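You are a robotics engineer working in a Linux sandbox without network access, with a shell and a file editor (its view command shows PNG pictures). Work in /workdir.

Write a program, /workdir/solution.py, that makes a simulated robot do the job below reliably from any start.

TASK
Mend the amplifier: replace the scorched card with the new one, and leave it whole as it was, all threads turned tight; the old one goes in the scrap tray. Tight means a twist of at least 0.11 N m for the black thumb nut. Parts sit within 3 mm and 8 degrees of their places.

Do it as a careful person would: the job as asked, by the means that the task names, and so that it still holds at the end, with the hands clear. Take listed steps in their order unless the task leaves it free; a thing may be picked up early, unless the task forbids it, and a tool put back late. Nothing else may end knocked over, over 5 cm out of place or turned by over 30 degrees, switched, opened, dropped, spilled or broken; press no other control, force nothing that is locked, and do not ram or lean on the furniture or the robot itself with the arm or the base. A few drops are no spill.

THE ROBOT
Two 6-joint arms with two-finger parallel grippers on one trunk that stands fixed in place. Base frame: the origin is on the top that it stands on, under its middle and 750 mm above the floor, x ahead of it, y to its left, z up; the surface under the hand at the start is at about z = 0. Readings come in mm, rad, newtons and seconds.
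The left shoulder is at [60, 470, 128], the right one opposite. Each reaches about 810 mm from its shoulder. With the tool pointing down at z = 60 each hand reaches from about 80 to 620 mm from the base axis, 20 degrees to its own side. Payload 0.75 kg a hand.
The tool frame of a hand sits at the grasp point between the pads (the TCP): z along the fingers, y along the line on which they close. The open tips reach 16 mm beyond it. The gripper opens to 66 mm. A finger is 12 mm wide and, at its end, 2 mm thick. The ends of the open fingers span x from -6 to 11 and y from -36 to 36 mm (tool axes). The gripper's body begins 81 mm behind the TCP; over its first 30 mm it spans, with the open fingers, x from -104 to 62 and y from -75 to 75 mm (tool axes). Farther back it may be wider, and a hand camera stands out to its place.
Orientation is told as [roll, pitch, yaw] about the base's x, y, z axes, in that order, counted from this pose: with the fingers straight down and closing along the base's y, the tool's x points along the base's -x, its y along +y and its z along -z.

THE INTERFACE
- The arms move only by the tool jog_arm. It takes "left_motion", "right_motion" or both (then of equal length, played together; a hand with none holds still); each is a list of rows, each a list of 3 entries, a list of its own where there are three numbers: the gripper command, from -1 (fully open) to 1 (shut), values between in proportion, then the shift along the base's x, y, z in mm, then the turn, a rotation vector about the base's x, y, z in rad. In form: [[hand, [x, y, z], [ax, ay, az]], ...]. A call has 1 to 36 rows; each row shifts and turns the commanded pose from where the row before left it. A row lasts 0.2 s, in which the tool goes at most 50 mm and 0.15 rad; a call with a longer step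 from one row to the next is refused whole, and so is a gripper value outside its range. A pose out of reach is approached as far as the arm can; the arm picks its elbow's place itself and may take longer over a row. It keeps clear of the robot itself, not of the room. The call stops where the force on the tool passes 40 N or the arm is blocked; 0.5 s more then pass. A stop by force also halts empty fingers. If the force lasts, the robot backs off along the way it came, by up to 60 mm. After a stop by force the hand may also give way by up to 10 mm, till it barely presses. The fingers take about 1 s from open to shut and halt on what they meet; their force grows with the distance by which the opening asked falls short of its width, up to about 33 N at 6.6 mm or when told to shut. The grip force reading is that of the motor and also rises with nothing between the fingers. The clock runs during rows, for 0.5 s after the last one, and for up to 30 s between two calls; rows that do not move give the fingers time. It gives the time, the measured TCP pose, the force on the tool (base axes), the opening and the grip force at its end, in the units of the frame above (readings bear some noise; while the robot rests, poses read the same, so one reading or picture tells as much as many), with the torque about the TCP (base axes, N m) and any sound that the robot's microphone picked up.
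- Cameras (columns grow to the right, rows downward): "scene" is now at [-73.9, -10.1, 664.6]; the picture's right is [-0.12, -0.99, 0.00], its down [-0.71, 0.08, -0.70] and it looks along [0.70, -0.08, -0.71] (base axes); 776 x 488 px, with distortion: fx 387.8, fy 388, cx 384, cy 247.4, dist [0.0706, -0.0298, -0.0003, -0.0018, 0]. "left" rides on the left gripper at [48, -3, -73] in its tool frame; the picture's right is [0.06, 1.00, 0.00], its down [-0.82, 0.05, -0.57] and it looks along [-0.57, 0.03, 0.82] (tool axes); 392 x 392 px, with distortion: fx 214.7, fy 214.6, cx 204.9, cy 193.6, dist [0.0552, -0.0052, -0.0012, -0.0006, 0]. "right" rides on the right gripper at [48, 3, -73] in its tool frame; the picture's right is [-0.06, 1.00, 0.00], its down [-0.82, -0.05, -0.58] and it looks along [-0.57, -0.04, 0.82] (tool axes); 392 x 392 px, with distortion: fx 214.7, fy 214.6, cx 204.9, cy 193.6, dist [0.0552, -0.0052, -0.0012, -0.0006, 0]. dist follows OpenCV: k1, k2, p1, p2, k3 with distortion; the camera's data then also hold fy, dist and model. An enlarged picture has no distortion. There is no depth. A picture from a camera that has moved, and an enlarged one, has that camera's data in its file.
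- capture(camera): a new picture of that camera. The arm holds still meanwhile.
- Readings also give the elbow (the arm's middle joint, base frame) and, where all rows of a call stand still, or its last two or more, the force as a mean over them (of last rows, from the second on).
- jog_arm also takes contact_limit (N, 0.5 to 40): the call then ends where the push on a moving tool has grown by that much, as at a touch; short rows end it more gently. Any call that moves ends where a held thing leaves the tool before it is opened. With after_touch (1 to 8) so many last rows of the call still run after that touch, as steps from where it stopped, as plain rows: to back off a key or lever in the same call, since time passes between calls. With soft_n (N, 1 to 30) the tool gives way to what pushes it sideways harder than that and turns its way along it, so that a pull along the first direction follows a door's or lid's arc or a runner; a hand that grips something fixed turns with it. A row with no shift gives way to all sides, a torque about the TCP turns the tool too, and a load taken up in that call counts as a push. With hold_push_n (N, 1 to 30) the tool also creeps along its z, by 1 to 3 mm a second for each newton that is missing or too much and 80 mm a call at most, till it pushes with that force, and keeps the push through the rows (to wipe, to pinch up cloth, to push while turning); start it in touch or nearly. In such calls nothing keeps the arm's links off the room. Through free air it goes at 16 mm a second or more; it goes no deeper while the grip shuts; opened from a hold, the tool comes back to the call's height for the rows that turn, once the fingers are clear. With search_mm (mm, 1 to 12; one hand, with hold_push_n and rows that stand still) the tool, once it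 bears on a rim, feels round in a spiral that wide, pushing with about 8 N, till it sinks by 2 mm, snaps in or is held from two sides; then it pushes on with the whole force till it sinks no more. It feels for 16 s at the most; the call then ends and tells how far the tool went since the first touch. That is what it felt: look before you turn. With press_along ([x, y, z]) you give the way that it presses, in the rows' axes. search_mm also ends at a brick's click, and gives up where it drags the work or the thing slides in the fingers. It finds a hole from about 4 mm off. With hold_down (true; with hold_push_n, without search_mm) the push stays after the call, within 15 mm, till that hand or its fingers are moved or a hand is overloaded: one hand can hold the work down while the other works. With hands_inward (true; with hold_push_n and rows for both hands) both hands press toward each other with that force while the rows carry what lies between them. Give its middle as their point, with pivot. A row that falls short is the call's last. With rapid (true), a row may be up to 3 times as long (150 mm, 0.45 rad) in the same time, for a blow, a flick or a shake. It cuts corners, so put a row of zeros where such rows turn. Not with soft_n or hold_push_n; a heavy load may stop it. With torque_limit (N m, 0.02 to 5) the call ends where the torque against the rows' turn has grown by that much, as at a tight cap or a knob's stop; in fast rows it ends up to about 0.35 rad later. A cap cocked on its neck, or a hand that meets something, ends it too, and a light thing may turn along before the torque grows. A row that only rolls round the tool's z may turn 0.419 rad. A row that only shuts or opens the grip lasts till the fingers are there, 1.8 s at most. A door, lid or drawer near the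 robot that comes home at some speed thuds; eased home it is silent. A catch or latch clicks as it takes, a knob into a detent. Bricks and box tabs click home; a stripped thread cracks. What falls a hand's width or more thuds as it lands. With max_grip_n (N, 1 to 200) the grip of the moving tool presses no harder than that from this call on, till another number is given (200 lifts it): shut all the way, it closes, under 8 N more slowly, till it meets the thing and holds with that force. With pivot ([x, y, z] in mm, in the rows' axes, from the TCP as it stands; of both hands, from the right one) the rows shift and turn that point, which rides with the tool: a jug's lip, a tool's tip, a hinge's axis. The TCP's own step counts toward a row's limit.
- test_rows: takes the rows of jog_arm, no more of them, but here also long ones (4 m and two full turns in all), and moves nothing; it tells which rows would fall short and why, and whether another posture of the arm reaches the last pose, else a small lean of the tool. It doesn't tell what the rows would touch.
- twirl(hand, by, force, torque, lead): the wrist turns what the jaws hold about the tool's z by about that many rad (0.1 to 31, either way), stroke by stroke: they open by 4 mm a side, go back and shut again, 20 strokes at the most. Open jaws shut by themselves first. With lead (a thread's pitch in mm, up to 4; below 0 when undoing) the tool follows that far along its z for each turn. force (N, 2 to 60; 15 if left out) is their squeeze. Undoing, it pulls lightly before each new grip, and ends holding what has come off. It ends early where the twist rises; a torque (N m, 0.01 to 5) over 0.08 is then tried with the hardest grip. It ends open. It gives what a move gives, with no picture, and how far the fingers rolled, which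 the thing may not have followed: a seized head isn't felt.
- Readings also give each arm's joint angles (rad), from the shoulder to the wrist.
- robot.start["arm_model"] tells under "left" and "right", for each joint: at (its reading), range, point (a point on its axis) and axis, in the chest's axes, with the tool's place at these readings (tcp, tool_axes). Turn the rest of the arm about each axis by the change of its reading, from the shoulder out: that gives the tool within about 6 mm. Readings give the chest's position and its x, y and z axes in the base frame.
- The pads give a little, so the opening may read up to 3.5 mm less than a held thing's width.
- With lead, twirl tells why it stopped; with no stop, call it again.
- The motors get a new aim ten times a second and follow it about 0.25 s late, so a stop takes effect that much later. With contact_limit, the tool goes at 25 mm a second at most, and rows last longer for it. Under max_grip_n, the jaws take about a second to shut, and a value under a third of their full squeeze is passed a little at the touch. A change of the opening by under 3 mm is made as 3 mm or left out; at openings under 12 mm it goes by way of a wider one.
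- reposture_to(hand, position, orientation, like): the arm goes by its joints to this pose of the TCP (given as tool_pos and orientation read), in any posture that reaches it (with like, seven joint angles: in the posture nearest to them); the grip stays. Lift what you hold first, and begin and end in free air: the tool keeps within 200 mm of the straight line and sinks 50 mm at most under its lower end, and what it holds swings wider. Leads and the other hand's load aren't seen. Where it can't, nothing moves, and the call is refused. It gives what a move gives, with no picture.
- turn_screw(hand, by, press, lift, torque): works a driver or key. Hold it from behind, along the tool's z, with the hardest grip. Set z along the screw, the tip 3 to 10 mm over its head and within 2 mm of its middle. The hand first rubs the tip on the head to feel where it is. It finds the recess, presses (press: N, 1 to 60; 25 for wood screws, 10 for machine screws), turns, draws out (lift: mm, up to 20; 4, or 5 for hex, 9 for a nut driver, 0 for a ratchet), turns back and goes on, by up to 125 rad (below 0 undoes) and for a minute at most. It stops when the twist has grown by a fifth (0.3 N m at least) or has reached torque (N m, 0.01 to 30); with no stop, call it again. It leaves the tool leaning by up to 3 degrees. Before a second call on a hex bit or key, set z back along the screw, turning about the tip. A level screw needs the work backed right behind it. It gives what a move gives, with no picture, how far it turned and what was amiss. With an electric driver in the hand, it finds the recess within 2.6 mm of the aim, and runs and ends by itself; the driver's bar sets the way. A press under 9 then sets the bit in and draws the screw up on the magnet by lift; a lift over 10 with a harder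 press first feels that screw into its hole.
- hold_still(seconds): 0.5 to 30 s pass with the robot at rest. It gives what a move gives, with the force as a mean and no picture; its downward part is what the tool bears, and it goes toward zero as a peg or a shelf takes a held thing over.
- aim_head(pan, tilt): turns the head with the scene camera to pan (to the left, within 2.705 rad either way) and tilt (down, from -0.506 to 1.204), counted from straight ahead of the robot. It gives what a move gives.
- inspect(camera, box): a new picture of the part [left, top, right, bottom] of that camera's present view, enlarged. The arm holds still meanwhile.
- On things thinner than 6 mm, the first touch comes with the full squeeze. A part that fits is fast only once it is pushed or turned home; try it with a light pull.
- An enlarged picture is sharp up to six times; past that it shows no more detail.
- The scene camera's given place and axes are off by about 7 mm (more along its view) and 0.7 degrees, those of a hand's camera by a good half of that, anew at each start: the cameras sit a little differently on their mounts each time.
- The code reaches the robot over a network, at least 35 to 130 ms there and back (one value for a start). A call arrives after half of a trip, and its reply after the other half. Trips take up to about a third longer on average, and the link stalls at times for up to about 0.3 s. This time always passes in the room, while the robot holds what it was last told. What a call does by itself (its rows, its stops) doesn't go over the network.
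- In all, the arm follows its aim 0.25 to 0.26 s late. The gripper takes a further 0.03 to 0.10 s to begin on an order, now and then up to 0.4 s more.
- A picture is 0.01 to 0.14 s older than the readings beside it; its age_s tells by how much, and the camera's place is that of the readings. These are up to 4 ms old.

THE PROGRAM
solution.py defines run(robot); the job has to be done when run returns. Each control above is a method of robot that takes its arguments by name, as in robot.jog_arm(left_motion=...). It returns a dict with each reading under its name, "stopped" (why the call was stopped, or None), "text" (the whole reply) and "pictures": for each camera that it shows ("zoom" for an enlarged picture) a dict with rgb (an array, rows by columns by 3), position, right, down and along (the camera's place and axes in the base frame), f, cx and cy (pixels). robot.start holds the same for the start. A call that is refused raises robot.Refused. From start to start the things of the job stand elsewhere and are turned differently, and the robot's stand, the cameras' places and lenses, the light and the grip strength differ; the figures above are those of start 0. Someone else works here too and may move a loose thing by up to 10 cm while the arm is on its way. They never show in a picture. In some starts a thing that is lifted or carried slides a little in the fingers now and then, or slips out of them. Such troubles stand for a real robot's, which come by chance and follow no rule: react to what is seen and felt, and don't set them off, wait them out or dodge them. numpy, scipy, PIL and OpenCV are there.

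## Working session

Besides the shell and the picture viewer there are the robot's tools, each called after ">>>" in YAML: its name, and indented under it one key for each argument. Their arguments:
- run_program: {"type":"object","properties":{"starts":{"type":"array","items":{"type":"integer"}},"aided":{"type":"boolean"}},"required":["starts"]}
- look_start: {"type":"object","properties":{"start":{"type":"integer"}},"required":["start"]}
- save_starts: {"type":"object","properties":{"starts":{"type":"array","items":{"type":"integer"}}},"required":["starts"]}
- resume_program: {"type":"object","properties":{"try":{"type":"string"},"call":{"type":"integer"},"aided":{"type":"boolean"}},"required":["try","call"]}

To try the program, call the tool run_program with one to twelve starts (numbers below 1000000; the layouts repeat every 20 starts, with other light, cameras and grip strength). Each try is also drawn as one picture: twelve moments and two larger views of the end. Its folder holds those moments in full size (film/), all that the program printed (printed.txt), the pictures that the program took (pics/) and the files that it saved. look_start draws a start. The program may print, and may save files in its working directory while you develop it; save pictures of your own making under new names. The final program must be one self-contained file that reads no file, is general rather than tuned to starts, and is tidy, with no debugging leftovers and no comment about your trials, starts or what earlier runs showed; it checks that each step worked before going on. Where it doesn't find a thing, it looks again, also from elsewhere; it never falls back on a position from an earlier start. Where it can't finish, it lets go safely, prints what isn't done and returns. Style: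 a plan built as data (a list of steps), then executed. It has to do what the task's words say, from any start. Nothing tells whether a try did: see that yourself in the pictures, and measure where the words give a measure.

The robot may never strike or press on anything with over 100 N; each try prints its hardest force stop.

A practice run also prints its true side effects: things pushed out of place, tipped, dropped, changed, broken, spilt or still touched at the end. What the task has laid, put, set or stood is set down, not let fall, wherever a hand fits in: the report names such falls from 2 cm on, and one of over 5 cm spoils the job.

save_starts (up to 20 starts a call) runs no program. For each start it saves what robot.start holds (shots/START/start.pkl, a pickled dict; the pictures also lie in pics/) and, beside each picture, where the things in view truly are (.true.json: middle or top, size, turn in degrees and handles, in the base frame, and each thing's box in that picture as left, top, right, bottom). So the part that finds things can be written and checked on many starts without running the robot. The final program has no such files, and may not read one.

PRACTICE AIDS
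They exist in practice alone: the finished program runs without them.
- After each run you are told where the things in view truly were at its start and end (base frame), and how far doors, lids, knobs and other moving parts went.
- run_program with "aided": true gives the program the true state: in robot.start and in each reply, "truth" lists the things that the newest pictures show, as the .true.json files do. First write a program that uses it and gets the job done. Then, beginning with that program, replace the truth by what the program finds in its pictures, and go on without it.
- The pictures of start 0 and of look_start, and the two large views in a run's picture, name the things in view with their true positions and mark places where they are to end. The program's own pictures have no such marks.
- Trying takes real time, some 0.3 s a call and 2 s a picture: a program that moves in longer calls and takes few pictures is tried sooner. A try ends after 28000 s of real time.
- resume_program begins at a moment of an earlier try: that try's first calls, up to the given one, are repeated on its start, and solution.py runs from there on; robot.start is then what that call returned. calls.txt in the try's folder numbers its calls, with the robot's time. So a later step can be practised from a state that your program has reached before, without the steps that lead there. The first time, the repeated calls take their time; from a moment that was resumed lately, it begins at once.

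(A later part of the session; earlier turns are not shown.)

```bash
cd /workdir && cat src/20_vision.py src/30_shapes.py src/35_finding.py
```

```text
# -------------------------------------------------------------------- vision

TONES = {"light": (1 / 3, 1 / 3, 1 / 3), "dark": (-1 / 3, -1 / 3, -1 / 3), "blue": (-1, 0, 1),
         "yellow": (0.5, 0.5, -1), "gold": (0.72, 0.68, -0.78), "green": (-1, 1.3, -0.6),
         "red": (1, -1.5, 0.5), "brown": (1.2, -1.6, 0),
         "either": (1 / 3, 1 / 3, 1 / 3)}     # for edges that may be lighter on either side


def sample(image, pixels):
    pixels = pixels.astype(np.float32)
    return cv2.remap(image, pixels[..., 0], pixels[..., 1], cv2.INTER_LINEAR,
                     borderMode=cv2.BORDER_REPLICATE)


class View:
    """A picture with its lens, and the parts of it that the fingers hide."""

    def __init__(self, picture):
        self.rgb = picture["rgb"].astype(np.float32)
        self.focal = np.array([picture["f"], picture.get("fy", picture["f"])])
        self.centre = np.array([picture["cx"], picture["cy"]])
        self.dist = np.array(picture.get("dist", np.zeros(5)), float)
        axes = np.stack([picture["right"], picture["down"], picture["along"]], 1)
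        self.pose = frame(picture["position"], Rotation.from_matrix(axes).as_matrix())
        self.hidden = np.ones(self.rgb.shape[:2], np.float32)
        self.hidden[3:-3, 3:-3] = 0
        self.solids = []
        self.layers = {}

    def project(self, points):
        """Pixels of points that are given in the camera's frame."""
        depth = np.maximum(points[..., 2], 1.0)
        x, y = points[..., 0] / depth, points[..., 1] / depth
        k1, k2, p1, p2, k3 = self.dist
        r = np.minimum(x * x + y * y, 1.9)
        gain = 1 + r * (k1 + r * (k2 + r * k3))
        bent = np.stack([x * gain + 2 * p1 * x * y + p2 * (r + 2 * x * x),
                         y * gain + p1 * (r + 2 * y * y) + 2 * p2 * x * y], -1)
        return np.clip(bent * self.focal + self.centre, -9000, 9000)

    def box_around(self, point, radius):
        """The part of the picture that shows a ball, given in the camera's frame."""
        size = np.array(self.rgb.shape[1::-1])
        half = np.clip(radius * self.focal[0] / max(point[2], 1), 35, size.min() / 2)
        middle = np.clip(self.project(point), half, size - half)
        return [*(middle - half), *(middle + half)]

    def hide(self, outline, margin):
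        """Masks a polygon that is given in the camera's frame."""
        pixels = np.round(self.project(outline)).astype(np.int32)
        cv2.fillPoly(self.hidden, [pixels], 1)
        cv2.polylines(self.hidden, [pixels], True, 1, 2 * margin + 1)

    def tone(self, name, blur):
        if (name, blur) not in self.layers:
            mixed = self.rgb @ np.float32(TONES[name])
            self.layers[name, blur] = cv2.GaussianBlur(mixed, (0, 0), blur)
        return self.layers[name, blur]

    def slopes(self, name, blur):
        """Gradient of a tone, relative to the brightness around it."""
        if (name, blur, "slopes") not in self.layers:
            scale = (1 - self.hidden) * blur / 8 / (self.tone("light", 2 * blur) + 30)
            self.layers[name, blur, "slopes"] = np.dstack(
                [cv2.Sobel(self.tone(name, blur), cv2.CV_32F, *way) * scale
                 for way in ((1, 0), (0, 1))])
        return self.layers[name, blur, "slopes"]


class Shape:
    """The edges that a thing shows and the boxes with which it hides others."""

    def __init__(self):
        self.rows, self.boxes = [], []

    def line(self, a, b, side, tone, facing=(0, 0, 0), step=3.0, trim=0.8):
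        """An edge from a to b; the tone is stronger toward side; seen only from facing."""
        a, b = np.array(a, float), np.array(b, float)
        length = norm(b - a)
        count = max(1, round(length / step))
        for s in np.linspace(trim, length - trim, count) if count > 1 else [length / 2]:
            self.rows.append(([*(a + (b - a) * s / length), *((b - a) / length), *side, *facing],
                              tone))
        return self

    def outline(self, corners, top, tone, sign=1, bottom=None, **spacing):
        """A level anticlockwise polygon; with a bottom, the silhouette of that prism."""
        for a, b in zip(corners, np.roll(corners, -1, 0)):
            out = np.array([b[1] - a[1], a[0] - b[0], 0]) / norm(np.subtract(b, a))
            if bottom is None:
                self.line((*a, top), (*b, top), -sign * out, tone, Z, **spacing)
            else:
                self.line((*a, top), (*b, top), -sign * out, tone, -out, **spacing)
                self.line((*a, bottom), (*b, bottom), -sign * out, tone, out, **spacing)
        return self

    def solid(self, low, high):
        self.boxes.append((np.array(low, float), np.array(high, float)))
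        return self

    def plus(self, other, pose=np.eye(4)):
        """A new shape: this one and another at a pose that keeps the axes parallel."""
        both = Shape()
        both.rows = self.rows + [
            ([*carry(pose, row[:3]), *(np.reshape(row[3:], (3, 3)) @ pose[:3, :3].T).ravel()], tone)
            for row, tone in other.rows]
        ends = [carry(pose, box) for box in other.boxes]
        both.boxes = self.boxes + [(e.min(0), e.max(0)) for e in ends]
        return both

    @cached_property
    def arrays(self):
        table = np.array([row for row, _ in self.rows])
        return (*np.split(table, 4, 1), np.array([tone for _, tone in self.rows]))


def oblong(x, y, half_x, half_y):
    return [(x - half_x, y - half_y), (x + half_x, y - half_y),
            (x + half_x, y + half_y), (x - half_x, y + half_y)]


def circle(x, y, radius, count=24):
    angles = np.arange(count) * 2 * np.pi / count
    return np.c_[x + radius * np.cos(angles), y + radius * np.sin(angles)] * 1.0


def blocked(eye, points, boxes):
    """Which points a box hides from the eye."""
    ray = eye - points
    ray = np.where(abs(ray) < 1e-6, 1e-6, ray)
    hit = np.zeros(len(points), bool)
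    for low, high in boxes:
        a, b = (low - points) / ray, (high - points) / ray
        enter = np.maximum(np.minimum(a, b).max(1), 0)
        leave = np.minimum(np.maximum(a, b).min(1), 1)
        hit |= (leave - enter) * norm(ray) > 0.7
    return hit


def seen_edges(view, shape, pose):
    """Edge points that face the camera, with their tones, pixels and normals in the picture."""
    points, along, side, facing, tones = shape.arrays
    eye = inv(pose)[:3, 3]
    keep = (np.sum((eye - points) * facing, 1) >= 0) & (carry(pose, points)[:, 2] > 25)
    keep[keep] = ~blocked(eye, points[keep], shape.boxes)
    for place, boxes in view.solids:
        theirs = inv(place)
        keep[keep] = ~blocked(theirs[:3, 3], carry(theirs @ pose, points[keep]), boxes)
    points, along, side, tones = points[keep], along[keep], side[keep], tones[keep]
    pixels, ahead, beside = (view.project(carry(pose, points + 0.3 * d)) for d in (0, along, side))
    normals = (ahead - pixels)[:, ::-1] * [-1, 1]
    normals /= norm(normals)[:, None] + 1e-9
    normals *= np.sign(np.sum((beside - pixels) * normals, 1))[:, None]
    return points, tones, pixels, normals


def find_edges(view, shape, pose, reach):
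    """For each visible edge point, the best matching edge in the picture within reach."""
    points, tones, pixels, normals = seen_edges(view, shape, pose)
    if len(points):
        clear = sample(view.hidden, pixels[:, None])[:, 0] < 0.01
        points, tones, pixels, normals = points[clear], tones[clear], pixels[clear], normals[clear]
    if not len(points):
        return points, pixels, normals, np.zeros(0)
    steps = np.arange(-reach - 1, reach + 1.01, 0.5)
    probes = pixels[:, None] + steps[:, None] * normals[:, None]
    profile = np.zeros(probes.shape[:2])
    for tone in set(tones):
        profile[tones == tone] = sample(view.tone(tone, 0.8), probes[tones == tone])
    level = sample(view.tone("light", 3.0), pixels[:, None]) + 30
    rise = (profile[:, 4:] - profile[:, :-4]) / level * (sample(view.hidden, probes[:, 2:-2]) < 0.5)
    rise[tones == "either"] = abs(rise[tones == "either"])
    steps = steps[2:-2]
    peak = (rise[:, 1:-1] >= rise[:, :-2]) & (rise[:, 1:-1] >= rise[:, 2:])
    merit = np.sqrt(np.maximum(rise[:, 1:-1], 0)) * peak * np.exp(-(steps[1:-1] / reach) ** 2)
    at, row = merit.argmax(1) + 1, np.arange(len(points))
    a, b, c = rise[row, at - 1], rise[row, at], rise[row, at + 1]
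    offset = steps[at] + 0.25 * np.clip((a - c) / np.minimum(a - 2 * b + c, -1e-6), -2, 2)
    trust = np.clip((b - 0.03) / 0.06, 0, 1) * (merit.max(1) > 0)
    return points, pixels + offset[:, None] * normals, normals, trust


class Fit(NamedTuple):
    pose: np.ndarray      # of the shape, in the camera's frame
    matched: float        # edge points that lie on an edge of the picture
    share: float          # their share of the visible ones

    @property
    def score(self):
        return self.matched * self.share


def refine(views, shape, start, expected, doubt, pivot, reaches=(6, 4, 3, 2.5)):
    """Robust least squares on the edges; doubt bounds the twist from the expected pose."""
    pose, stiffness = start, np.diag(1 / np.square(doubt))
    for reach in reaches:
        found = [(view, *find_edges(view, shape, pose, reach * np.sqrt(view.focal[0] / 215)))
                 for view in views]
        for _ in range(3):
            matrix, vector = stiffness.copy(), -stiffness @ difference(expected, pose, pivot)
            matched = visible = 0
            for view, points, targets, normals, trust in found:
                local = carry(pose, points)
                pixels = view.project(local)
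                miss = np.sum((targets - pixels) * normals, 1)
                slope = np.stack([np.sum((view.project(local + 0.01 * axis) - pixels) * normals, 1)
                                  for axis in pose[:3, :3].T], 1) * 100
                rows = np.c_[slope, np.cross(points - pivot, slope)]
                grain = np.sqrt(view.focal[0] / 215)
                weight = trust / (1 + (miss / (0.3 * reach * grain)) ** 2) ** 2
                matrix += rows.T @ (rows * weight[:, None]) / (0.7 * grain) ** 2
                vector += rows.T @ (weight * miss) / (0.7 * grain) ** 2
                matched, visible = matched + weight.sum(), visible + len(points)
            pose = nudged(pose, np.linalg.solve(matrix, vector), pivot)
    return Fit(pose, matched, matched / max(visible, 1))


def search(view, shape, expected, spans, pivot, count=4):
    """The few best poses on a grid of shifts and turns about z around the expected one."""
    pixel = norm(carry(expected, pivot)) / view.focal[0]
    blur = float(np.clip(np.round(max(spans[:2]) / pixel / 14), 1.5, 6))
    size = np.median(norm(shape.arrays[0][:, :2] - pivot[:2])) + 1
    step = 1.3 * blur * pixel
    xs, ys, zs, yaws = (np.linspace(-span, span, 2 * round(span / pitch) + 1) * (span >= pitch / 2)
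                        for span, pitch in zip(spans, (step, step, 2.5 * step, step / size)))
    shifts = np.stack(np.meshgrid(xs, ys, zs), -1).reshape(-1, 3)
    scores = np.zeros((len(yaws), len(shifts)))
    for score, yaw in zip(scores, yaws):
        pose = nudged(expected, np.array([0, 0, 0, 0, 0, yaw]), pivot)
        points, tones, pixels, normals = seen_edges(view, shape, pose)
        near = np.flatnonzero(norm(pixels - view.rgb.shape[1::-1] / np.float32(2))
                              < view.rgb.shape[1] * 0.75 + max(spans[:2]) / pixel)
        near = near[::len(near) // 250 + 1]
        for tone in set(tones[near]):
            k = near[tones[near] == tone]
            probes = view.project(carry(pose, points[k])[:, None] + shifts @ expected[:3, :3].T)
            rise = np.sum(sample(view.slopes(tone, blur), probes) * normals[k, None], -1)
            score += np.clip(abs(rise) if tone == "either" else rise, -0.03, 0.06).sum(0)
    best = []
    for _ in range(count):
        i, j = np.unravel_index(scores.argmax(), scores.shape)
        best.append(nudged(expected, np.r_[shifts[j], 0, 0, yaws[i]], pivot))
        scores[np.hypot(norm(shifts - shifts[j]), (yaws[:, None] - yaws[i]) * size) < 3 * step] = -99
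    return best


def locate(views, shape, expected, doubt, pivot=(0, 0, 0), count=3):
    """The pose of a shape in the camera's frame, sought within twice the doubt."""
    pivot, doubt = np.array(pivot, float), np.array(doubt, float)
    starts = search(views[0], shape, expected, 2 * doubt[[0, 1, 2, 5]], pivot, count)
    fits = [refine(views, shape, start, expected, doubt, pivot) for start in starts]
    return max(fits, key=lambda fit: fit.score
               - np.sum((difference(expected, fit.pose, pivot) / doubt) ** 2) / 2)


# -------------------------------------------------------- what things look like

STUDS = np.array([(-51, 81), (51, 81), (-51, -81), (51, -81)], float)


def finger_corners(gap, side):
    """Corners of a finger's silhouette in the tool frame, from its inner root to its outer."""
    y = side * (gap / 2 + 0.3)
    low, high = np.array([-2.6, y, 16]), np.array([7.7, y, 16])
    back = high + [0, side * 1.2, 0]
    return low + [-15.5, side * 3.9, -70], low, high, back, back + [8.9, side * 15.6, -40]


def finger_shape(gap):
    shape = Shape()
    for side in (-1, 1):
        root, low, high, back, ridge = finger_corners(gap, side)
        shape.line(low, high, -side * Y, "light", step=0.8)
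        shape.line(back, back + 0.6 * (ridge - back), X, "light", step=1.2)
        shape.line(low, low + 0.35 * (root - low), -side * Y, "light", step=1.2)
    return shape


def nut_shape():
    """Origin in the middle of its foot."""
    shape = Shape().outline(circle(0, 0, 11.1, 36), 14, "light", -1, bottom=5)
    shape.outline(circle(0, 0, 2.95, 12), 14, "light", -1)
    for x, y in ((7.5, 7.5), (10, 4), (4, 10)):
        shape.solid((-x, -y, 5), (x, y, 14))
    return shape


def lid_shape():
    """Origin in the middle of its underside."""
    shape = Shape().outline(oblong(0, 0, 65, 95), 3, "blue", bottom=0, trim=2)
    for x, y in itertools.product(range(-28, 29, 8), (-45, 45)):
        shape.outline(oblong(x, y, 1.5, 13), 3.1, "light", -1, step=7, trim=1.5)
    return shape.solid((-36, -8, 3), (36, 8, 26))


def case_shape():
    """The open amplifier. Origin on the table, under its middle."""
    shape = Shape().outline(oblong(0, 0, 65, 95), 63, "light", trim=3, step=4)
    shape.outline(oblong(0, 0, 62.1, 92.1), 63, "light", -1, trim=3, step=4)
    shape.outline(oblong(0, -28, 37.5, 50), 12.4, "green", trim=2)
    shape.outline(oblong(-11.95, -28, 2.75, 7.2), 12.4, "light", step=1.5)
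    shape.outline(circle(0, 58, 18.25, 36), 43.7, "blue").solid((-16, 40, 5), (16, 76, 43))
    for x, y in STUDS:
        out_x, out_y = np.sign(x), np.sign(y)
        shape.line((x - 10 * out_x, y - 8, 62.4), (x - 10 * out_x, y + 8, 62.4), out_x * X, "light")
        shape.line((x - 8, y - 10 * out_y, 62.4), (x + 8, y - 10 * out_y, 62.4), out_y * Y, "light")
        shape.solid((x - 9.5, y - 9.5, 5), (x + 9.5, y + 9.5, 62))
    for y in (-74, 18):
        shape.outline(circle(0, y, 5.65, 16), 51, "light").solid((-4, y - 4, 5), (4, y + 4, 50))
    return shape


def bar_shape():
    """Origin in the middle of its underside; it is long in y."""
    shape = Shape().solid((-6, -24, 0), (6, 24, 11.5)).solid((-6, -42, 0), (6, 42, 3.5))
    for side in (-1, 1):
        x, out = side * 6.4, side * X
        shape.line((x, -24, 11.2), (x, 24, 11.2), -out, "gold", -out, 2)
        shape.line((x, -38, 0.5), (x, 38, 0.5), -out, "gold", out, 2)
        shape.line((x, -39, 3.5), (x, -26, 3.5), -out, "gold", -out, 2)
        shape.line((x, 26, 3.5), (x, 39, 3.5), -out, "gold", -out, 2)
        shape.outline(circle(0, side * 46, 8), 4, "gold", bottom=0)
        shape.outline(circle(0, side * 46, 3, 12), 4, "gold", -1)
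    return shape


def card_outline(tone, side):
    """Board and plug from the back (side 1) or the front (-1). The origin is under the middle of
    the plug; x points to the card's back, y along it and z up."""
    shape = Shape().solid((-3.5, -14, 13.3), (8.4, 14, 37.7)).solid((1.6, -32, 11.5), (2, 32, 37.5))
    board, plug, facing = 1.9 + 0.6 * side, 2.8 * side, side * X
    shape.line((plug, -31, 11), (plug, 31, 11), Z, tone, facing, 2)
    shape.line((0.5 * side, -28.5, -0.5), (0.5 * side, 28.5, -0.5), -Z, "either", facing, 1.2)
    for end in (-1, 1):
        shape.line((board, end * 17, 38.3), (board, end * 33, 38.3), -Z, tone, facing, 2)
        shape.line((board, end * 33.2, 11), (board, end * 33.2, 38), -end * Y, tone, facing, 2)
        shape.line((plug, end * 30.1, 1.5), (plug, end * 30.1, 10), end * Y, "either", facing, 1.2)
    return shape


def new_card_shape():
    shape = card_outline("green", 1).plus(card_outline("green", -1))
    shape.outline(oblong(-7, 0, 2.8, 7.1), 38.3, "light", step=0.85)
    for x, y, side in itertools.product((-9, 9), range(-15, 16, 5), (-1, 1)):
        end, step = 25.5 + side * 12.5, 4 if x > 0 else 2 if y * side == 15 else 7
        shape.line((x, y + side, 13), (x, y + side, 38), -side * Y, "light", x * X, step, 2)
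        shape.line((x, y - 0.5, end), (x, y + 0.5, end), -side * Z, "light", x * X)
    for y in (-25, 25):
        rim = circle(y, 26, 5.1)
        shape.solid((-7.2, y - 4, 22), (1, y + 4, 30))
        for a, b in zip(rim, np.roll(rim, 1, 0)):
            shape.line((-7.9, *a), (-7.9, *b), (0, *(rim.mean(0) - a) / 5), "blue", -X)
    return shape


def old_card_shape():
    shape = card_outline("brown", 1).plus(card_outline("dark", 1))
    for y in (-16.2, 16.2):
        shape.line((9, y, 13), (9, y, 38), -np.sign(y) * Y, "dark", -np.sign(y) * Y, 1)
        shape.line((2.5, y, 13), (2.5, y, 38), -np.sign(y) * Y, "dark", np.sign(y) * Y, 1)
    return shape


def card_body():
    return Shape().solid((1, -33, 0), (3, 33, 37.7)).solid((-9, -16, 13), (9, 16, 37.7))


def card_top_shape():
    """The new card, upright and seen from above."""
    shape = card_body().outline(oblong(-7, 0, 2.1, 7.1), 38.3, "light", step=1.5)
    shape.line((0.95, -33, 38), (0.95, 33, 38), X, "green", Z, 2.5)
    shape.line((3, -33, 38), (3, 33, 38), -X, "green", Z, 2.5)
    for side in (-1, 1):
        shape.line((1.4, side * 33, 38), (2.6, side * 33, 38), -side * Y, "green", Z, 0.5, 0.2)
        shape.line((-8.3, side * 21, 28.5), (-8.3, side * 29, 28.5), X, "blue", Z, 1.5)
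        for y in (-25.1, 25.1):
            rim = y + side * 4.5
            shape.line((-7, rim, 27.5), (0, rim, 27.5), -side * Y, "blue", Z, 1.5)
        for y in range(-15, 16, 5):
            for x in (4, -8.5) if abs(y) >= 10 else (4,):
                shape.line((x, y + side, 38), (x + 4.5, y + side, 38), -side * Y, "light", Z, 1.5)
    for y in range(-15, 15, 5):
        shape.line((-3.1, y + 2, 38), (-3.1, y + 3, 38), X, "light", Z)
    return shape


LYING = frame((25.5, 0, 9), np.c_[Z, Y, -X])   # the card on its face, its heat sink over the origin
FLIP = frame((0, 0, 18), turn(X * np.pi))      # turns the lying card onto its back
HALF_TURN = spin(Z * np.pi)
NUT, LID, CASE, BAR = nut_shape(), lid_shape(), case_shape(), bar_shape()
CARD_BODY, CARD_TOP = card_body(), card_top_shape()
LYING_CARD = Shape().plus(new_card_shape(), LYING)
FALLEN_CARD = Shape().plus(old_card_shape(), LYING)
SCRAP_TRAY = Shape().outline(oblong(0, 0, 50, 65), 22, "red", trim=8)


# ------------------------------------------------------------------- finding

class Look(NamedTuple):
    """How a thing that stands level is found: first as a blob, then by its edges."""
    shape: Shape
    tone: str             # of the blob, or "striped"
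    blob: tuple           # its middle, in the shape's frame
    size: float           # its radius
    play: float           # how far off that middle the blob may seem to be
    swing: float          # the turn either way that, with its twins, covers all the ways it stands
    least: float          # edge points that have to match
    tilt: float = 0.03    # by how much a fit may tilt it
    twins: tuple = ()     # other poses, in its own frame, in which it looks much the same
    share: float = 0.5    # of its visible edge points that have to match


def grid(pose, half_x, half_y, cell):
    """Points that cover an oblong in the xy plane of a pose."""
    xs, ys = np.meshgrid(np.arange(-half_x, half_x, cell), np.arange(-half_y, half_y, cell))
    return carry(pose, np.dstack([xs, ys, 0 * xs]))


def blobs(view, look, centre, radius, count):
    """The few places within radius of a point, at its height, that are most like the blob."""
    cell = look.size / 10
    points = grid(frame(centre), radius + 3 * look.size, radius + 3 * look.size, cell)
    pixels = view.project(carry(inv(view.pose), points))
    shown = sample(view.hidden, pixels) < 0.5

    def smooth(image, sigma):
        return (cv2.GaussianBlur(image * shown, (0, 0), sigma)
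                / (cv2.GaussianBlur(shown.astype(np.float32), (0, 0), sigma) + 1e-3))

    plan = sample(view.tone("light" if look.tone == "striped" else look.tone, 0.5), pixels)
    if look.tone == "striped":
        plan = abs(smooth(plan, 0.6) - smooth(plan, 1.5))
    level = smooth(sample(view.tone("light", 0.5), pixels), 18) + 30
    merit = cv2.GaussianBlur((plan - smooth(plan, 18)) / level * shown, (0, 0), 6)
    peaks = (merit >= cv2.dilate(merit, np.ones((21, 21)))) & (merit > 0.004)
    peaks &= norm(points - centre) < radius
    return points[peaks][np.argsort(-merit[peaks])[:count]]


def is_good(fit, look):
    return fit.share > look.share and fit.matched > look.least


def recognise(view, look, stances, radius, count=3, up=2.5):
    """Poses of the thing within radius of poses in which it might stand, the likeliest first."""
    blob, doubt, fits = np.array(look.blob, float), (5, 5, up, look.tilt, look.tilt, 0.1), []
    spans = (look.play, look.play, 0, look.swing)

    def best(starts):
        return max((refine([view], look.shape, start, start, doubt, blob) for start in starts),
                   key=lambda fit: fit.score)

    for stance in stances:
        middle = carry(stance, blob)
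        for place in [middle, *blobs(view, look, middle, radius, 2 if fits else count)]:
            expected = inv(view.pose) @ shifted(stance, place - middle)
            fit = best(start for twin in (frame(), *look.twins)
                       for start in search(view, look.shape, expected @ twin, spans, blob, 3))
            fits.append(best(fit.pose @ twin for twin in (frame(), *look.twins)))
        fits.sort(key=lambda fit: -fit.score)
        if fits[0].share > 0.7 and is_good(fits[0], look):
            break
    return [view.pose @ fit.pose for fit in fits if is_good(fit, look)]


def is_plain(view, pose, half_x, half_y):
    """Whether nothing lies on an oblong patch of the table."""
    pixels = view.project(carry(inv(view.pose), grid(pose, half_x, half_y, 2)))
    slope = norm(sample(view.slopes("light", 1.2), pixels))
    return sample(view.hidden, pixels).max() < 0.5 and np.percentile(slope, 98) < 0.045
```

```bash
cd /workdir && cat dev/sec.sh; cat dev/x3.py; bash dev/sec.sh 027 46 15 16 | cut -c1-220 | head -90
```

```text
# usage: sec.sh run start from to   -> out.txt from step "from" up to step "to"
awk -v a=$3 -v b=$4 '/^== [0-9]/{s=$2} s>=a && s<b' runs/$1_start$2/out.txt | grep -v "move to z 2[01][0-9]\.\|move to z 15[0-9]\." | sed 's/  */ /g; s/\[ /[/g; s/ \]/]/g' | cut -c1-${W:-175}
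LAST=18; ATTEMPTS=4
RNG=[None]; PEND={}; CUR=[None]
_perform=perform
def perform(job,step,troubles):
    k=PLAN.index(step); CUR[0]=k
    if RNG[0] is None:
        g=RNG[0]=np.random.default_rng(int(abs(job.link.robot.start['left_tool_pos'][0])*1000+abs(job.link.robot.start['right_tool_pos'][1])*10))
        PEND[10 if g.random()<.6 else 17]=('lid',6,0); PEND[14]=('scorched card',6,0) 
        if g.random()<.5: PEND.pop(14); PEND[13]=('scorched card',2,0)
        PEND[15]=('lying card',8,0) if g.random()<.5 else ('new card',5,0)
        if g.random()<.35: PEND[16]=('bar',7,0)
        print('PEND',PEND)
    ok=_perform(job,step,troubles)
    if not ok and k in (14,16):
        print('SKIPPED',k); builtins.print('skipped',k); job.recover(); return True
    return ok
_glide=Arm.glide
def _glide2(self,rows):
    job=JOB[0]; p=PEND.get(CUR[0])
    if p:
        part=job.parts[p[0]]
        if part.side==self.side and job.holds(part) and not part.seated and len(rows)>=p[1] and not(p[0]=='lying card' and part.grip.makeshift) and not(p[0]=='new card' and job.parts['lying card'].held is not None):
            PEND.pop(CUR[0]); n=int(RNG[0].integers(1,len(rows)-1)) if len(rows)>2 else 1; g=1-(part.grip.width+12)/33
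            for r in rows[:n+2:-1]: self.command=frame(self.command[:3,3]-r[1],turn(-np.array(r[2]))@self.command[:3,:3])
            print(ncalls(),'DROP',p[0],'row',n,'of',len(rows))
            self.send(rows[:n]+[[g,*r[1:]] for r in rows[n:n+3]]+[[g,[0,0,0],[0,0,0]]]); self.send(self.gripping(0))
            job.overview(); print('LANDED',truth(p[0]) or [t for t in LOG[-1][3].get('truth',[]) if p[0][-4:] in t['name']])
            raise Trouble('forced drop')
    _glide(self,rows)
Arm.glide=_glide2
_truth=truth
def truth(name,near=None):
    if LOG and LOG[-1][3].get('truth'): JOB[0].link.readings=dict(JOB[0].link.readings,truth=LOG[-1][3]['truth'])
    return _truth(name,near)
== 15 plug in the new card | call 298 t 877 real 2315
300 recognise striped 241/0.85 241/0.85 112/0.35 62/0.27 59/0.25 [(array([308.7, 234.8, 6.3]), 97)] [1] near [372. 202.3 4.] 1
302 recognise striped 199/0.70 199/0.70 198/0.70 57/0.27 40/0.33 [(array([315.4, 236.9, 9.]), 98)] [1] near [308.7 234.8 6.3] 1
304 pick_up:lying card 222 0.84 [-0.4 0.7 -0.1 0.2 -0.1 -0.8]
304 pick_up:lying card 132 0.57 [-1. -0.7 -0.3 -0.4 1.7 -0.8]
304 pick_up:lying card 165 0.52 [-0.3 -0.7 0.3 0.1 0.2 0.8]
304 pick_up:lying card 91 0.35 [-1. 1.5 -0.1 -3.2 -0.3 0.3]
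306 pick_up:lying card 215 0.88 [-0.2 -0.1 0.1 0.2 -0. 0.]
306 pick_up:lying card 126 0.59 [-1.2 0.2 0.1 -0.2 1.5 -0.1]
306 pick_up:lying card 156 0.55 [-0.1 0.1 0.1 0.2 0.1 -0.]
306 pick_up:lying card 97 0.42 [-1.1 -0.1 0.1 -0.3 0.7 0.1]
307 settle 1.9 l [316.1 238.1 36.8] q6 -2.48 gap 51.9 F [0.5 -0.9 3.7]
308 grip l [316.1 238.4 36.8] q6 -2.48 gap 30.9 F [-0.2 3. -0.1] est [314.9 236.2 8.9] true [296. 248. 14.] y8 t90
309 move to z 62.8 l [315.5 237.5 61.5] q6 -2.48 gap 30.9 F [0. -0.3 -5.5] est [314.1 235.3 33.6] true [295. 247. 39.] y8 t90
310 gauge:lying card 174 0.90 [0.6 -1.2 -0. -0.2 -0.4 0.8]
310 gauge:lying card 105 0.56 [-2.1 1.2 -0.2 0.2 -0.5 0.8]
310 gauge:lying card 106 0.52 [0.8 -3.6 0.1 -0.5 0.2 -0.7]
310 gauge:lying card 72 0.43 [-0.3 -1.3 0.3 0.1 6.2 -0.9]
312 gauge:lying card 169 0.87 [-0.1 -0. -0.1 0.1 -0.2 0.1]
312 gauge:lying card 99 0.53 [-1.6 0. -0.8 -0.1 -5.4 0.1]
312 gauge:lying card 97 0.51 [0.1 -0. 0.1 0.1 -0.1 -0.]
312 gauge:lying card 74 0.44 [0.2 0. 0.5 -0.2 6.3 -0.1]
315 hand_over:new card 156 0.86 [-1.7 1.2 -0.4 1.7 -0.6 -0.7]
317 hand_over:new card 154 0.84 [-0.2 -0.3 0. -0.1 -0.3 -0.]
320 settle 1.6 r [199.7 -5.1 151.7] q6 0.36 gap 44.4 F [-0.3 -1.9 1.7]
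321 grip r [199.4 -4.6 152.1] q6 0.36 gap 16.8 F [0.4 3.8 0.6] est [196.4 23.4 125.9] true [183. 15. 137.] y0 t45
324 gauge:new card 118 0.74 [-0.5 1. -0.7 0.1 -0.3 0.]
325 DROP new card row 6 of 14
326 SOUND thud
LANDED [138. 33. 9.] y-75 t90
Trouble while trying to plug in the new card: forced drop
334 move to z 161.3 r [266.3 -23.6 162.2] q6 2.56 gap 36.0 F [-0.4 1.1 -5.]
335 move to z 162.2 r [266.3 -24. 160.6] q6 2.56 gap 36.0 F [5.3 7.2 1.3]
338 relocate 425 0.80 [-0.7 -0. -0.5 0. -0.6 -0.]
338 relocate 425 0.80 [-0.7 -0. -0.5 0. -0.7 -0.]
341 recognise striped 146/0.47 146/0.47 146/0.47 145/0.46 145/0.46 [(array([167.1, 24.9, 26.]), 164)] [176] near [251.2 1.2 4.] 12
343 recognise striped 165/0.61 164/0.61 164/0.61 164/0.61 164/0.61 [(array([163.3, 26.2, 21.3]), -8)] [177] near [167.1 24.9 26.] 12
346 pick_up:lying card 178 0.66 [1.9 0.6 -0.3 0.3 3.3 0.4]
346 pick_up:lying card 96 0.30 [-1.9 -0.7 -0.3 -0.2 -2.8 0.6]
346 pick_up:lying card 129 0.55 [1. -0.7 0.6 0.8 -2.7 -0.5]
346 pick_up:lying card 79 0.30 [-0.5 0.8 -0.4 2.4 -0. -0.5]
348 pick_up:lying card 184 0.68 [-0.1 1.1 0.4 -0.1 0.4 0.1]
348 pick_up:lying card 97 0.30 [-0. -1.2 0.3 0.3 0. 0.3]
348 pick_up:lying card 134 0.57 [-0.1 -1.1 -0.1 0.3 0.2 -0.2]
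348 pick_up:lying card 77 0.29 [0.6 1.1 -0.8 3.1 -2.8 -0.2]
349 settle 1.9 l [164. 28.2 27.7] q6 -1.63 gap 65.7 F [-0.8 -0.8 4.1]
Trouble while trying to plug in the new card: the lying card isn't in the hand
352 move to z 52.4 l [164.5 27.8 51.4] q6 -1.63 gap 38.7 F [-0.3 -1. -5.5]
360 relocate 425 0.80 [-0.7 -0. -0.5 0. -0.6 0.]
360 relocate 425 0.80 [-0.7 -0. -0.5 0. -0.7 -0.]
363 recognise striped 168/0.53 168/0.53 168/0.53 168/0.53 168/0.53 [(array([162.6, 23.3, 21.2]), -28)] [176] near [162.1 27.7 4.] 12
365 recognise striped 162/0.60 162/0.60 162/0.60 162/0.60 161/0.60 [(array([162.7, 23.7, 21.9]), -131)] [179] near [162.6 23.3 21.2] 12
368 pick_up:lying card 182 0.67 [0. 2.1 1. -0. 0.6 0.5]
368 pick_up:lying card 90 0.28 [-0.3 -2.2 0.7 0.4 -0.7 0.7]
368 pick_up:lying card 132 0.56 [-0. -2.1 -0.6 0.1 0.6 -0.6]
368 pick_up:lying card 79 0.29 [0.2 2.1 -1.3 3.1 -0.7 -0.4]
370 pick_up:lying card 185 0.68 [0.3 0.3 -0.2 -0. 0. 0.2]
370 pick_up:lying card 99 0.31 [-0.6 -0.4 -0.3 0.2 -0.4 0.2]
370 pick_up:lying card 140 0.60 [0.4 -0.3 0.5 0.4 0.9 -0.3]
370 pick_up:lying card 76 0.29 [-0.1 0.3 0.2 4. -2.7 0.2]
371 settle 0.1 l [164.3 26.9 29.1] q6 -1.64 gap 65.7 F [-0.3 -1.3 3.6]
Trouble while trying to plug in the new card: the lying card isn't in the hand
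374 move to z 54.2 l [164.5 27.6 54.7] q6 -1.63 gap 38.7 F [-0.6 -0.4 -4.9]
382 relocate 424 0.80 [-0.7 -0. -0.5 0. -0.6 0.]
382 relocate 425 0.80 [-0.7 -0. -0.5 0. -0.7 -0.]
385 recognise striped 172/0.54 155/0.49 155/0.49 155/0.49 155/0.49 [(array([163.2, 22.9, 21.2]), 83)] [177] near [161.9 25.9 4.] 12
387 recognise striped 161/0.60 161/0.60 161/0.59 160/0.59 160/0.59 [(array([162.9, 23.9, 21.]), -8)] [176] near [163.2 22.9 21.2] 12
390 pick_up:lying card 177 0.65 [1.8 0.6 -0.2 0.2 3.9 0.4]
390 pick_up:lying card 96 0.30 [-1.7 -0.7 -0.3 -0.1 -3.2 0.6]
390 pick_up:lying card 127 0.54 [0.8 -0.7 0.6 0.9 -3.1 -0.6]
390 pick_up:lying card 77 0.29 [-0.2 0.7 -0.5 2.4 0.2 -0.5]
392 pick_up:lying card 183 0.68 [0. 1. -0.1 0.2 0.1 0.2]
392 pick_up:lying card 98 0.31 [-0.3 -1. -0.1 -0.2 -0.3 0.3]
392 pick_up:lying card 136 0.58 [0.1 -1. 0.3 0.4 0.7 -0.3]
392 pick_up:lying card 78 0.29 [0.4 1.1 -0.2 3.1 -2.8 -0.2]
393 settle 1.2 l [163.8 26.4 28.1] q6 -1.65 gap 65.7 F [-0.3 -2.1 4.1]
Trouble while trying to plug in the new card: the lying card isn't in the hand
GAVE UP
396 move to z 53.2 l [164. 26.1 51.1] q6 -1.64 gap 38.7 F [-0.1 -0.9 -4.8]
404 relocate 425 0.80 [-0.7 -0. -0.5 0. -0.7 -0.]
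404 relocate 426 0.80 [-0.7 -0. -0.5 0. -0.7 -0.]
```

```bash
cd /workdir && cat dev/full.py dev/env.py dev/mk.py
```

```text
import pickle, builtins, base64, zlib, time, traceback
def print(*a):
    with open('out.txt','a') as f: builtins.print(*[str(x).replace('np.float64','') for x in a],file=f)
np.set_printoptions(precision=1,suppress=True,linewidth=200)
LOG=[]; OFFSET=0; STATES={}; STATE=globals().get('STATE'); T0=time.time(); JOB=[None]
def ncalls(): return OFFSET+len(LOG)
_call=Link.call
def _logged(self,control,**kw):
    try: r=_call(self,control,**kw)
    except Exception as e:
        print(ncalls(),'REFUSED',control,e); raise
    LOG.append((ncalls()+1,control,kw,dict(r),{k:v for k,v in self.readings.items() if k not in('pictures','truth','text','arm_model')}))
    if r.get('stopped'): print(ncalls(),'STOPPED',r['stopped'][:70])
    if r.get('heard'): print(ncalls(),'SOUND',r['heard'])
    return r
Link.call=_logged
_view=Arm.view
def _view2(self,*a):
    v=_view(self,*a); LOG[-1][3].update(cam=v.pose.copy(),mount=self.mount.copy(),gap=self.gap,side=self.side); return v
Arm.view=_view2
_ov=Hands.overview
def _ov2(self,*a):
    v=_ov(self,*a); LOG[-1][3].update(eye=v.pose.copy()); return v
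Hands.overview=_ov2
DEG=np.array([1,1,1,57.3,57.3,57.3])
_locate=locate
def locate(views,shape,expected,doubt,pivot=(0,0,0),count=3):
    f=_locate(views,shape,expected,doubt,pivot,count)
    import sys; who=sys._getframe(1); name=who.f_code.co_name
    if name=='sight': name=sys._getframe(2).f_code.co_name+':'+who.f_locals['part'].name
    LOG[-1][3].update(fit=f.pose,expected=expected,doubt=doubt,pivot=pivot,rows=shape.rows,boxes=shape.boxes,solids=views[0].solids,who=name)
    print(ncalls(),' ',name,round(f.matched),'%.2f'%f.share,difference(expected,f.pose,pivot)*DEG); return f
_rec=recognise; _good=is_good; FITS=[]
def is_good(f,l): FITS.append('%d/%.2f'%(f.matched,f.share)); return _good(f,l)
def recognise(view,look,near,radius,count=3,up=2.5):
    FITS.clear(); r=_rec(view,look,near,radius,count,up)
    print(ncalls(),'  recognise',look.tone,' '.join(FITS[:5]),[(p[:3,3],round(np.degrees(yaw_of(p)))) for p in r[:1]],[round(np.degrees(np.arccos(min(p[2,2],1)))) for p in r[:1]],'near',near[0][:3,3],len(near)); return r
def truth(name,near=None):
    T=JOB[0].link.readings.get('truth',[]); key={'new':'new card','lyi':'new card','sco':'scorched','fal':'scorched','lid':'lid','bar':'bar','scr':'scrap tray'}.get(name[:3],'nut')
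    T=[t for t in T if key in t['name'] and 'centre' in t]
    if near is not None: T=sorted(T,key=lambda t:norm(np.array(t['centre'])-near))[:1]
    return ' '.join('%s y%d t%d'%(np.array(t['centre']),t['yaw'],t['tilt']) for t in T)
def say(a,t=''):
    j=JOB[0]; h=[p for p in j.parts.values() if p.side==a.side and p.held is not None]
    print(ncalls(),t,a.side[0],a.pose[:3,3],'q6 %.2f'%a.joints[5],'gap',a.gap,'F',a.read('force'),*(['est',(a.pose@h[0].held)[:3,3],'true',truth(h[0].name,a.pose[:3,3])] if h else []))
def traced(cls,name,fn):
    f=getattr(cls,name)
    def g(self,*a,**k):
        r=f(self,*a,**k); fn(self,r,*a,**k); return r
    setattr(cls,name,g)
traced(Arm,'push',lambda s,r,g,F:say(s,'  push %.0f amp %s'%(F[2],[(t['centre'],t['tilt']) for t in s.link.readings.get('truth',[]) if 'bench' in t['name']])))
traced(Arm,'rub',lambda s,r,*a:say(s,'  rub'))
traced(Arm,'settle',lambda s,r,*a,**k:say(s,'  settle %.1f'%r))
traced(Arm,'move',lambda s,r,g,pace=25,free=True:None if free else say(s,'  move to z %.1f'%g[2,3]))
traced(Hands,'close_on',lambda s,r,p,*a:say(s.arms[p.side],'  grip'))
_plain=is_plain
def is_plain(view,pose,hx,hy):
    r=_plain(view,pose,hx,hy)
    if not r: print(ncalls(),'  not plain',pose[:3,3])
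    return r
FIELDS=('fallen','side','seated','place','held','rise')
def dump_state(job,tag):
    arms={s:({k:v for k,v in vars(a).items() if k not in('link','chain','lens')},vars(a.chain)) for s,a in job.arms.items()}
    def lens(v): return None if v is None else dict(focal=v.focal,centre=v.centre,dist=v.dist,pose=v.pose,shape=v.rgb.shape)
    STATES[tag]=pickle.dumps(dict(calls=ncalls(),step=tag,arms=arms,lens={s:lens(a.lens) for s,a in job.arms.items()},head=lens(job.head),amp=job.amp,
        parts={n:dict({k:getattr(p,k) for k in FIELDS},grip=p.grip and tuple(p.grip)) for n,p in job.parts.items()},readings={k:v for k,v in job.link.readings.items() if k not in('pictures','text','arm_model')}))
    pickle.dump(STATES,open('states.pkl','wb'))
def load_state(robot):
    global OFFSET
    s=pickle.loads(zlib.decompress(base64.b64decode(STATE))); OFFSET=s['calls']
    def lens(d):
        v=object.__new__(View); vars(v).update(d); v.rgb=np.zeros(d['shape']); return v
    job=object.__new__(Job); job.link=object.__new__(Link); job.link.robot=robot; job.link.heard=''; job.link.readings=s['readings']; job.amp=s['amp']; job.head=lens(s['head']); job.arms=job.link.arms={}; job.parts=make_parts()
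    for side,(av,cv) in s['arms'].items():
        a=object.__new__(Arm); vars(a).update(av); a.link=job.link; a.chain=object.__new__(Chain); vars(a.chain).update(cv); a.lens=lens(s['lens'][side]); job.arms[side]=a
    for n,d in s['parts'].items():
        p=job.parts[n]; vars(p).update(d); p.grip=Grip(*d['grip']) if d.get('grip') else p.grips[0]
    for a in job.arms.values(): a.busy=False
    return job,s['step']
def run(robot):
    job,first=load_state(robot) if STATE else (Job(robot),0); JOB[0]=job; troubles=(Trouble,robot.Refused)
    try:
        for k,step in enumerate(globals().get('DEVPLAN',PLAN)):
            if k<first: continue
            if k>=globals().get('LAST',99): break
            if k: dump_state(job,k)
            print('== %d %s | call %d t %.0f real %.0f'%(k,step.words,ncalls(),job.link.readings['time_s'],time.time()-T0))
            if not perform(job,step,troubles):
                print('GAVE UP'); builtins.print('GAVE UP at',step.words); job.give_up(); return
        print('== END call %d t %.0f real %.0f'%(ncalls(),job.link.readings['time_s'],time.time()-T0))
    except Exception:
        print(traceback.format_exc()); raise
    finally:
        pickle.dump((robot.start,LOG),open('log.pkl','wb'))

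_send=Arm.send
def _send2(self,rows,**o):
    r=_send(self,rows,**o)
    if o: print(ncalls(),'  roll',len(rows),o,'q6 %.2f'%self.joints[5],'M',self.read('moment')[2],'stop' if r else '',truth('nut',self.pose[:3,3]))
    return r
Arm.send=_send2
import glob as _g
for _f in sorted(_g.glob('/workdir/src/*.py'))+['/workdir/dev/dbg.py']:
    exec(compile(open(_f).read(),_f,'exec'))
# usage: mk.py [extra.py|-] [run step]   -> solution.py (dev build);  mk.py final -> clean build
import sys,glob,pickle,zlib,base64
txt=''.join(open(f).read() for f in sorted(glob.glob('/workdir/src/*.py')))
if sys.argv[1:]!=['final']:
    if len(sys.argv)>2:
        d=glob.glob('/workdir/runs/%s*'%sys.argv[2])[0]
        st=pickle.load(open(d+'/states.pkl','rb'))[int(sys.argv[3])]
        txt+='STATE=%r\n'%base64.b64encode(zlib.compress(st))
        print('resume',d.split('/')[-1],'call',pickle.loads(st)['calls'])
    txt+=open('/workdir/dev/full.py').read()
    if len(sys.argv)>1 and sys.argv[1]!='-': txt+=open(sys.argv[1]).read()
compile(txt,'s','exec')
open('/workdir/solution.py','w').write(txt)
```

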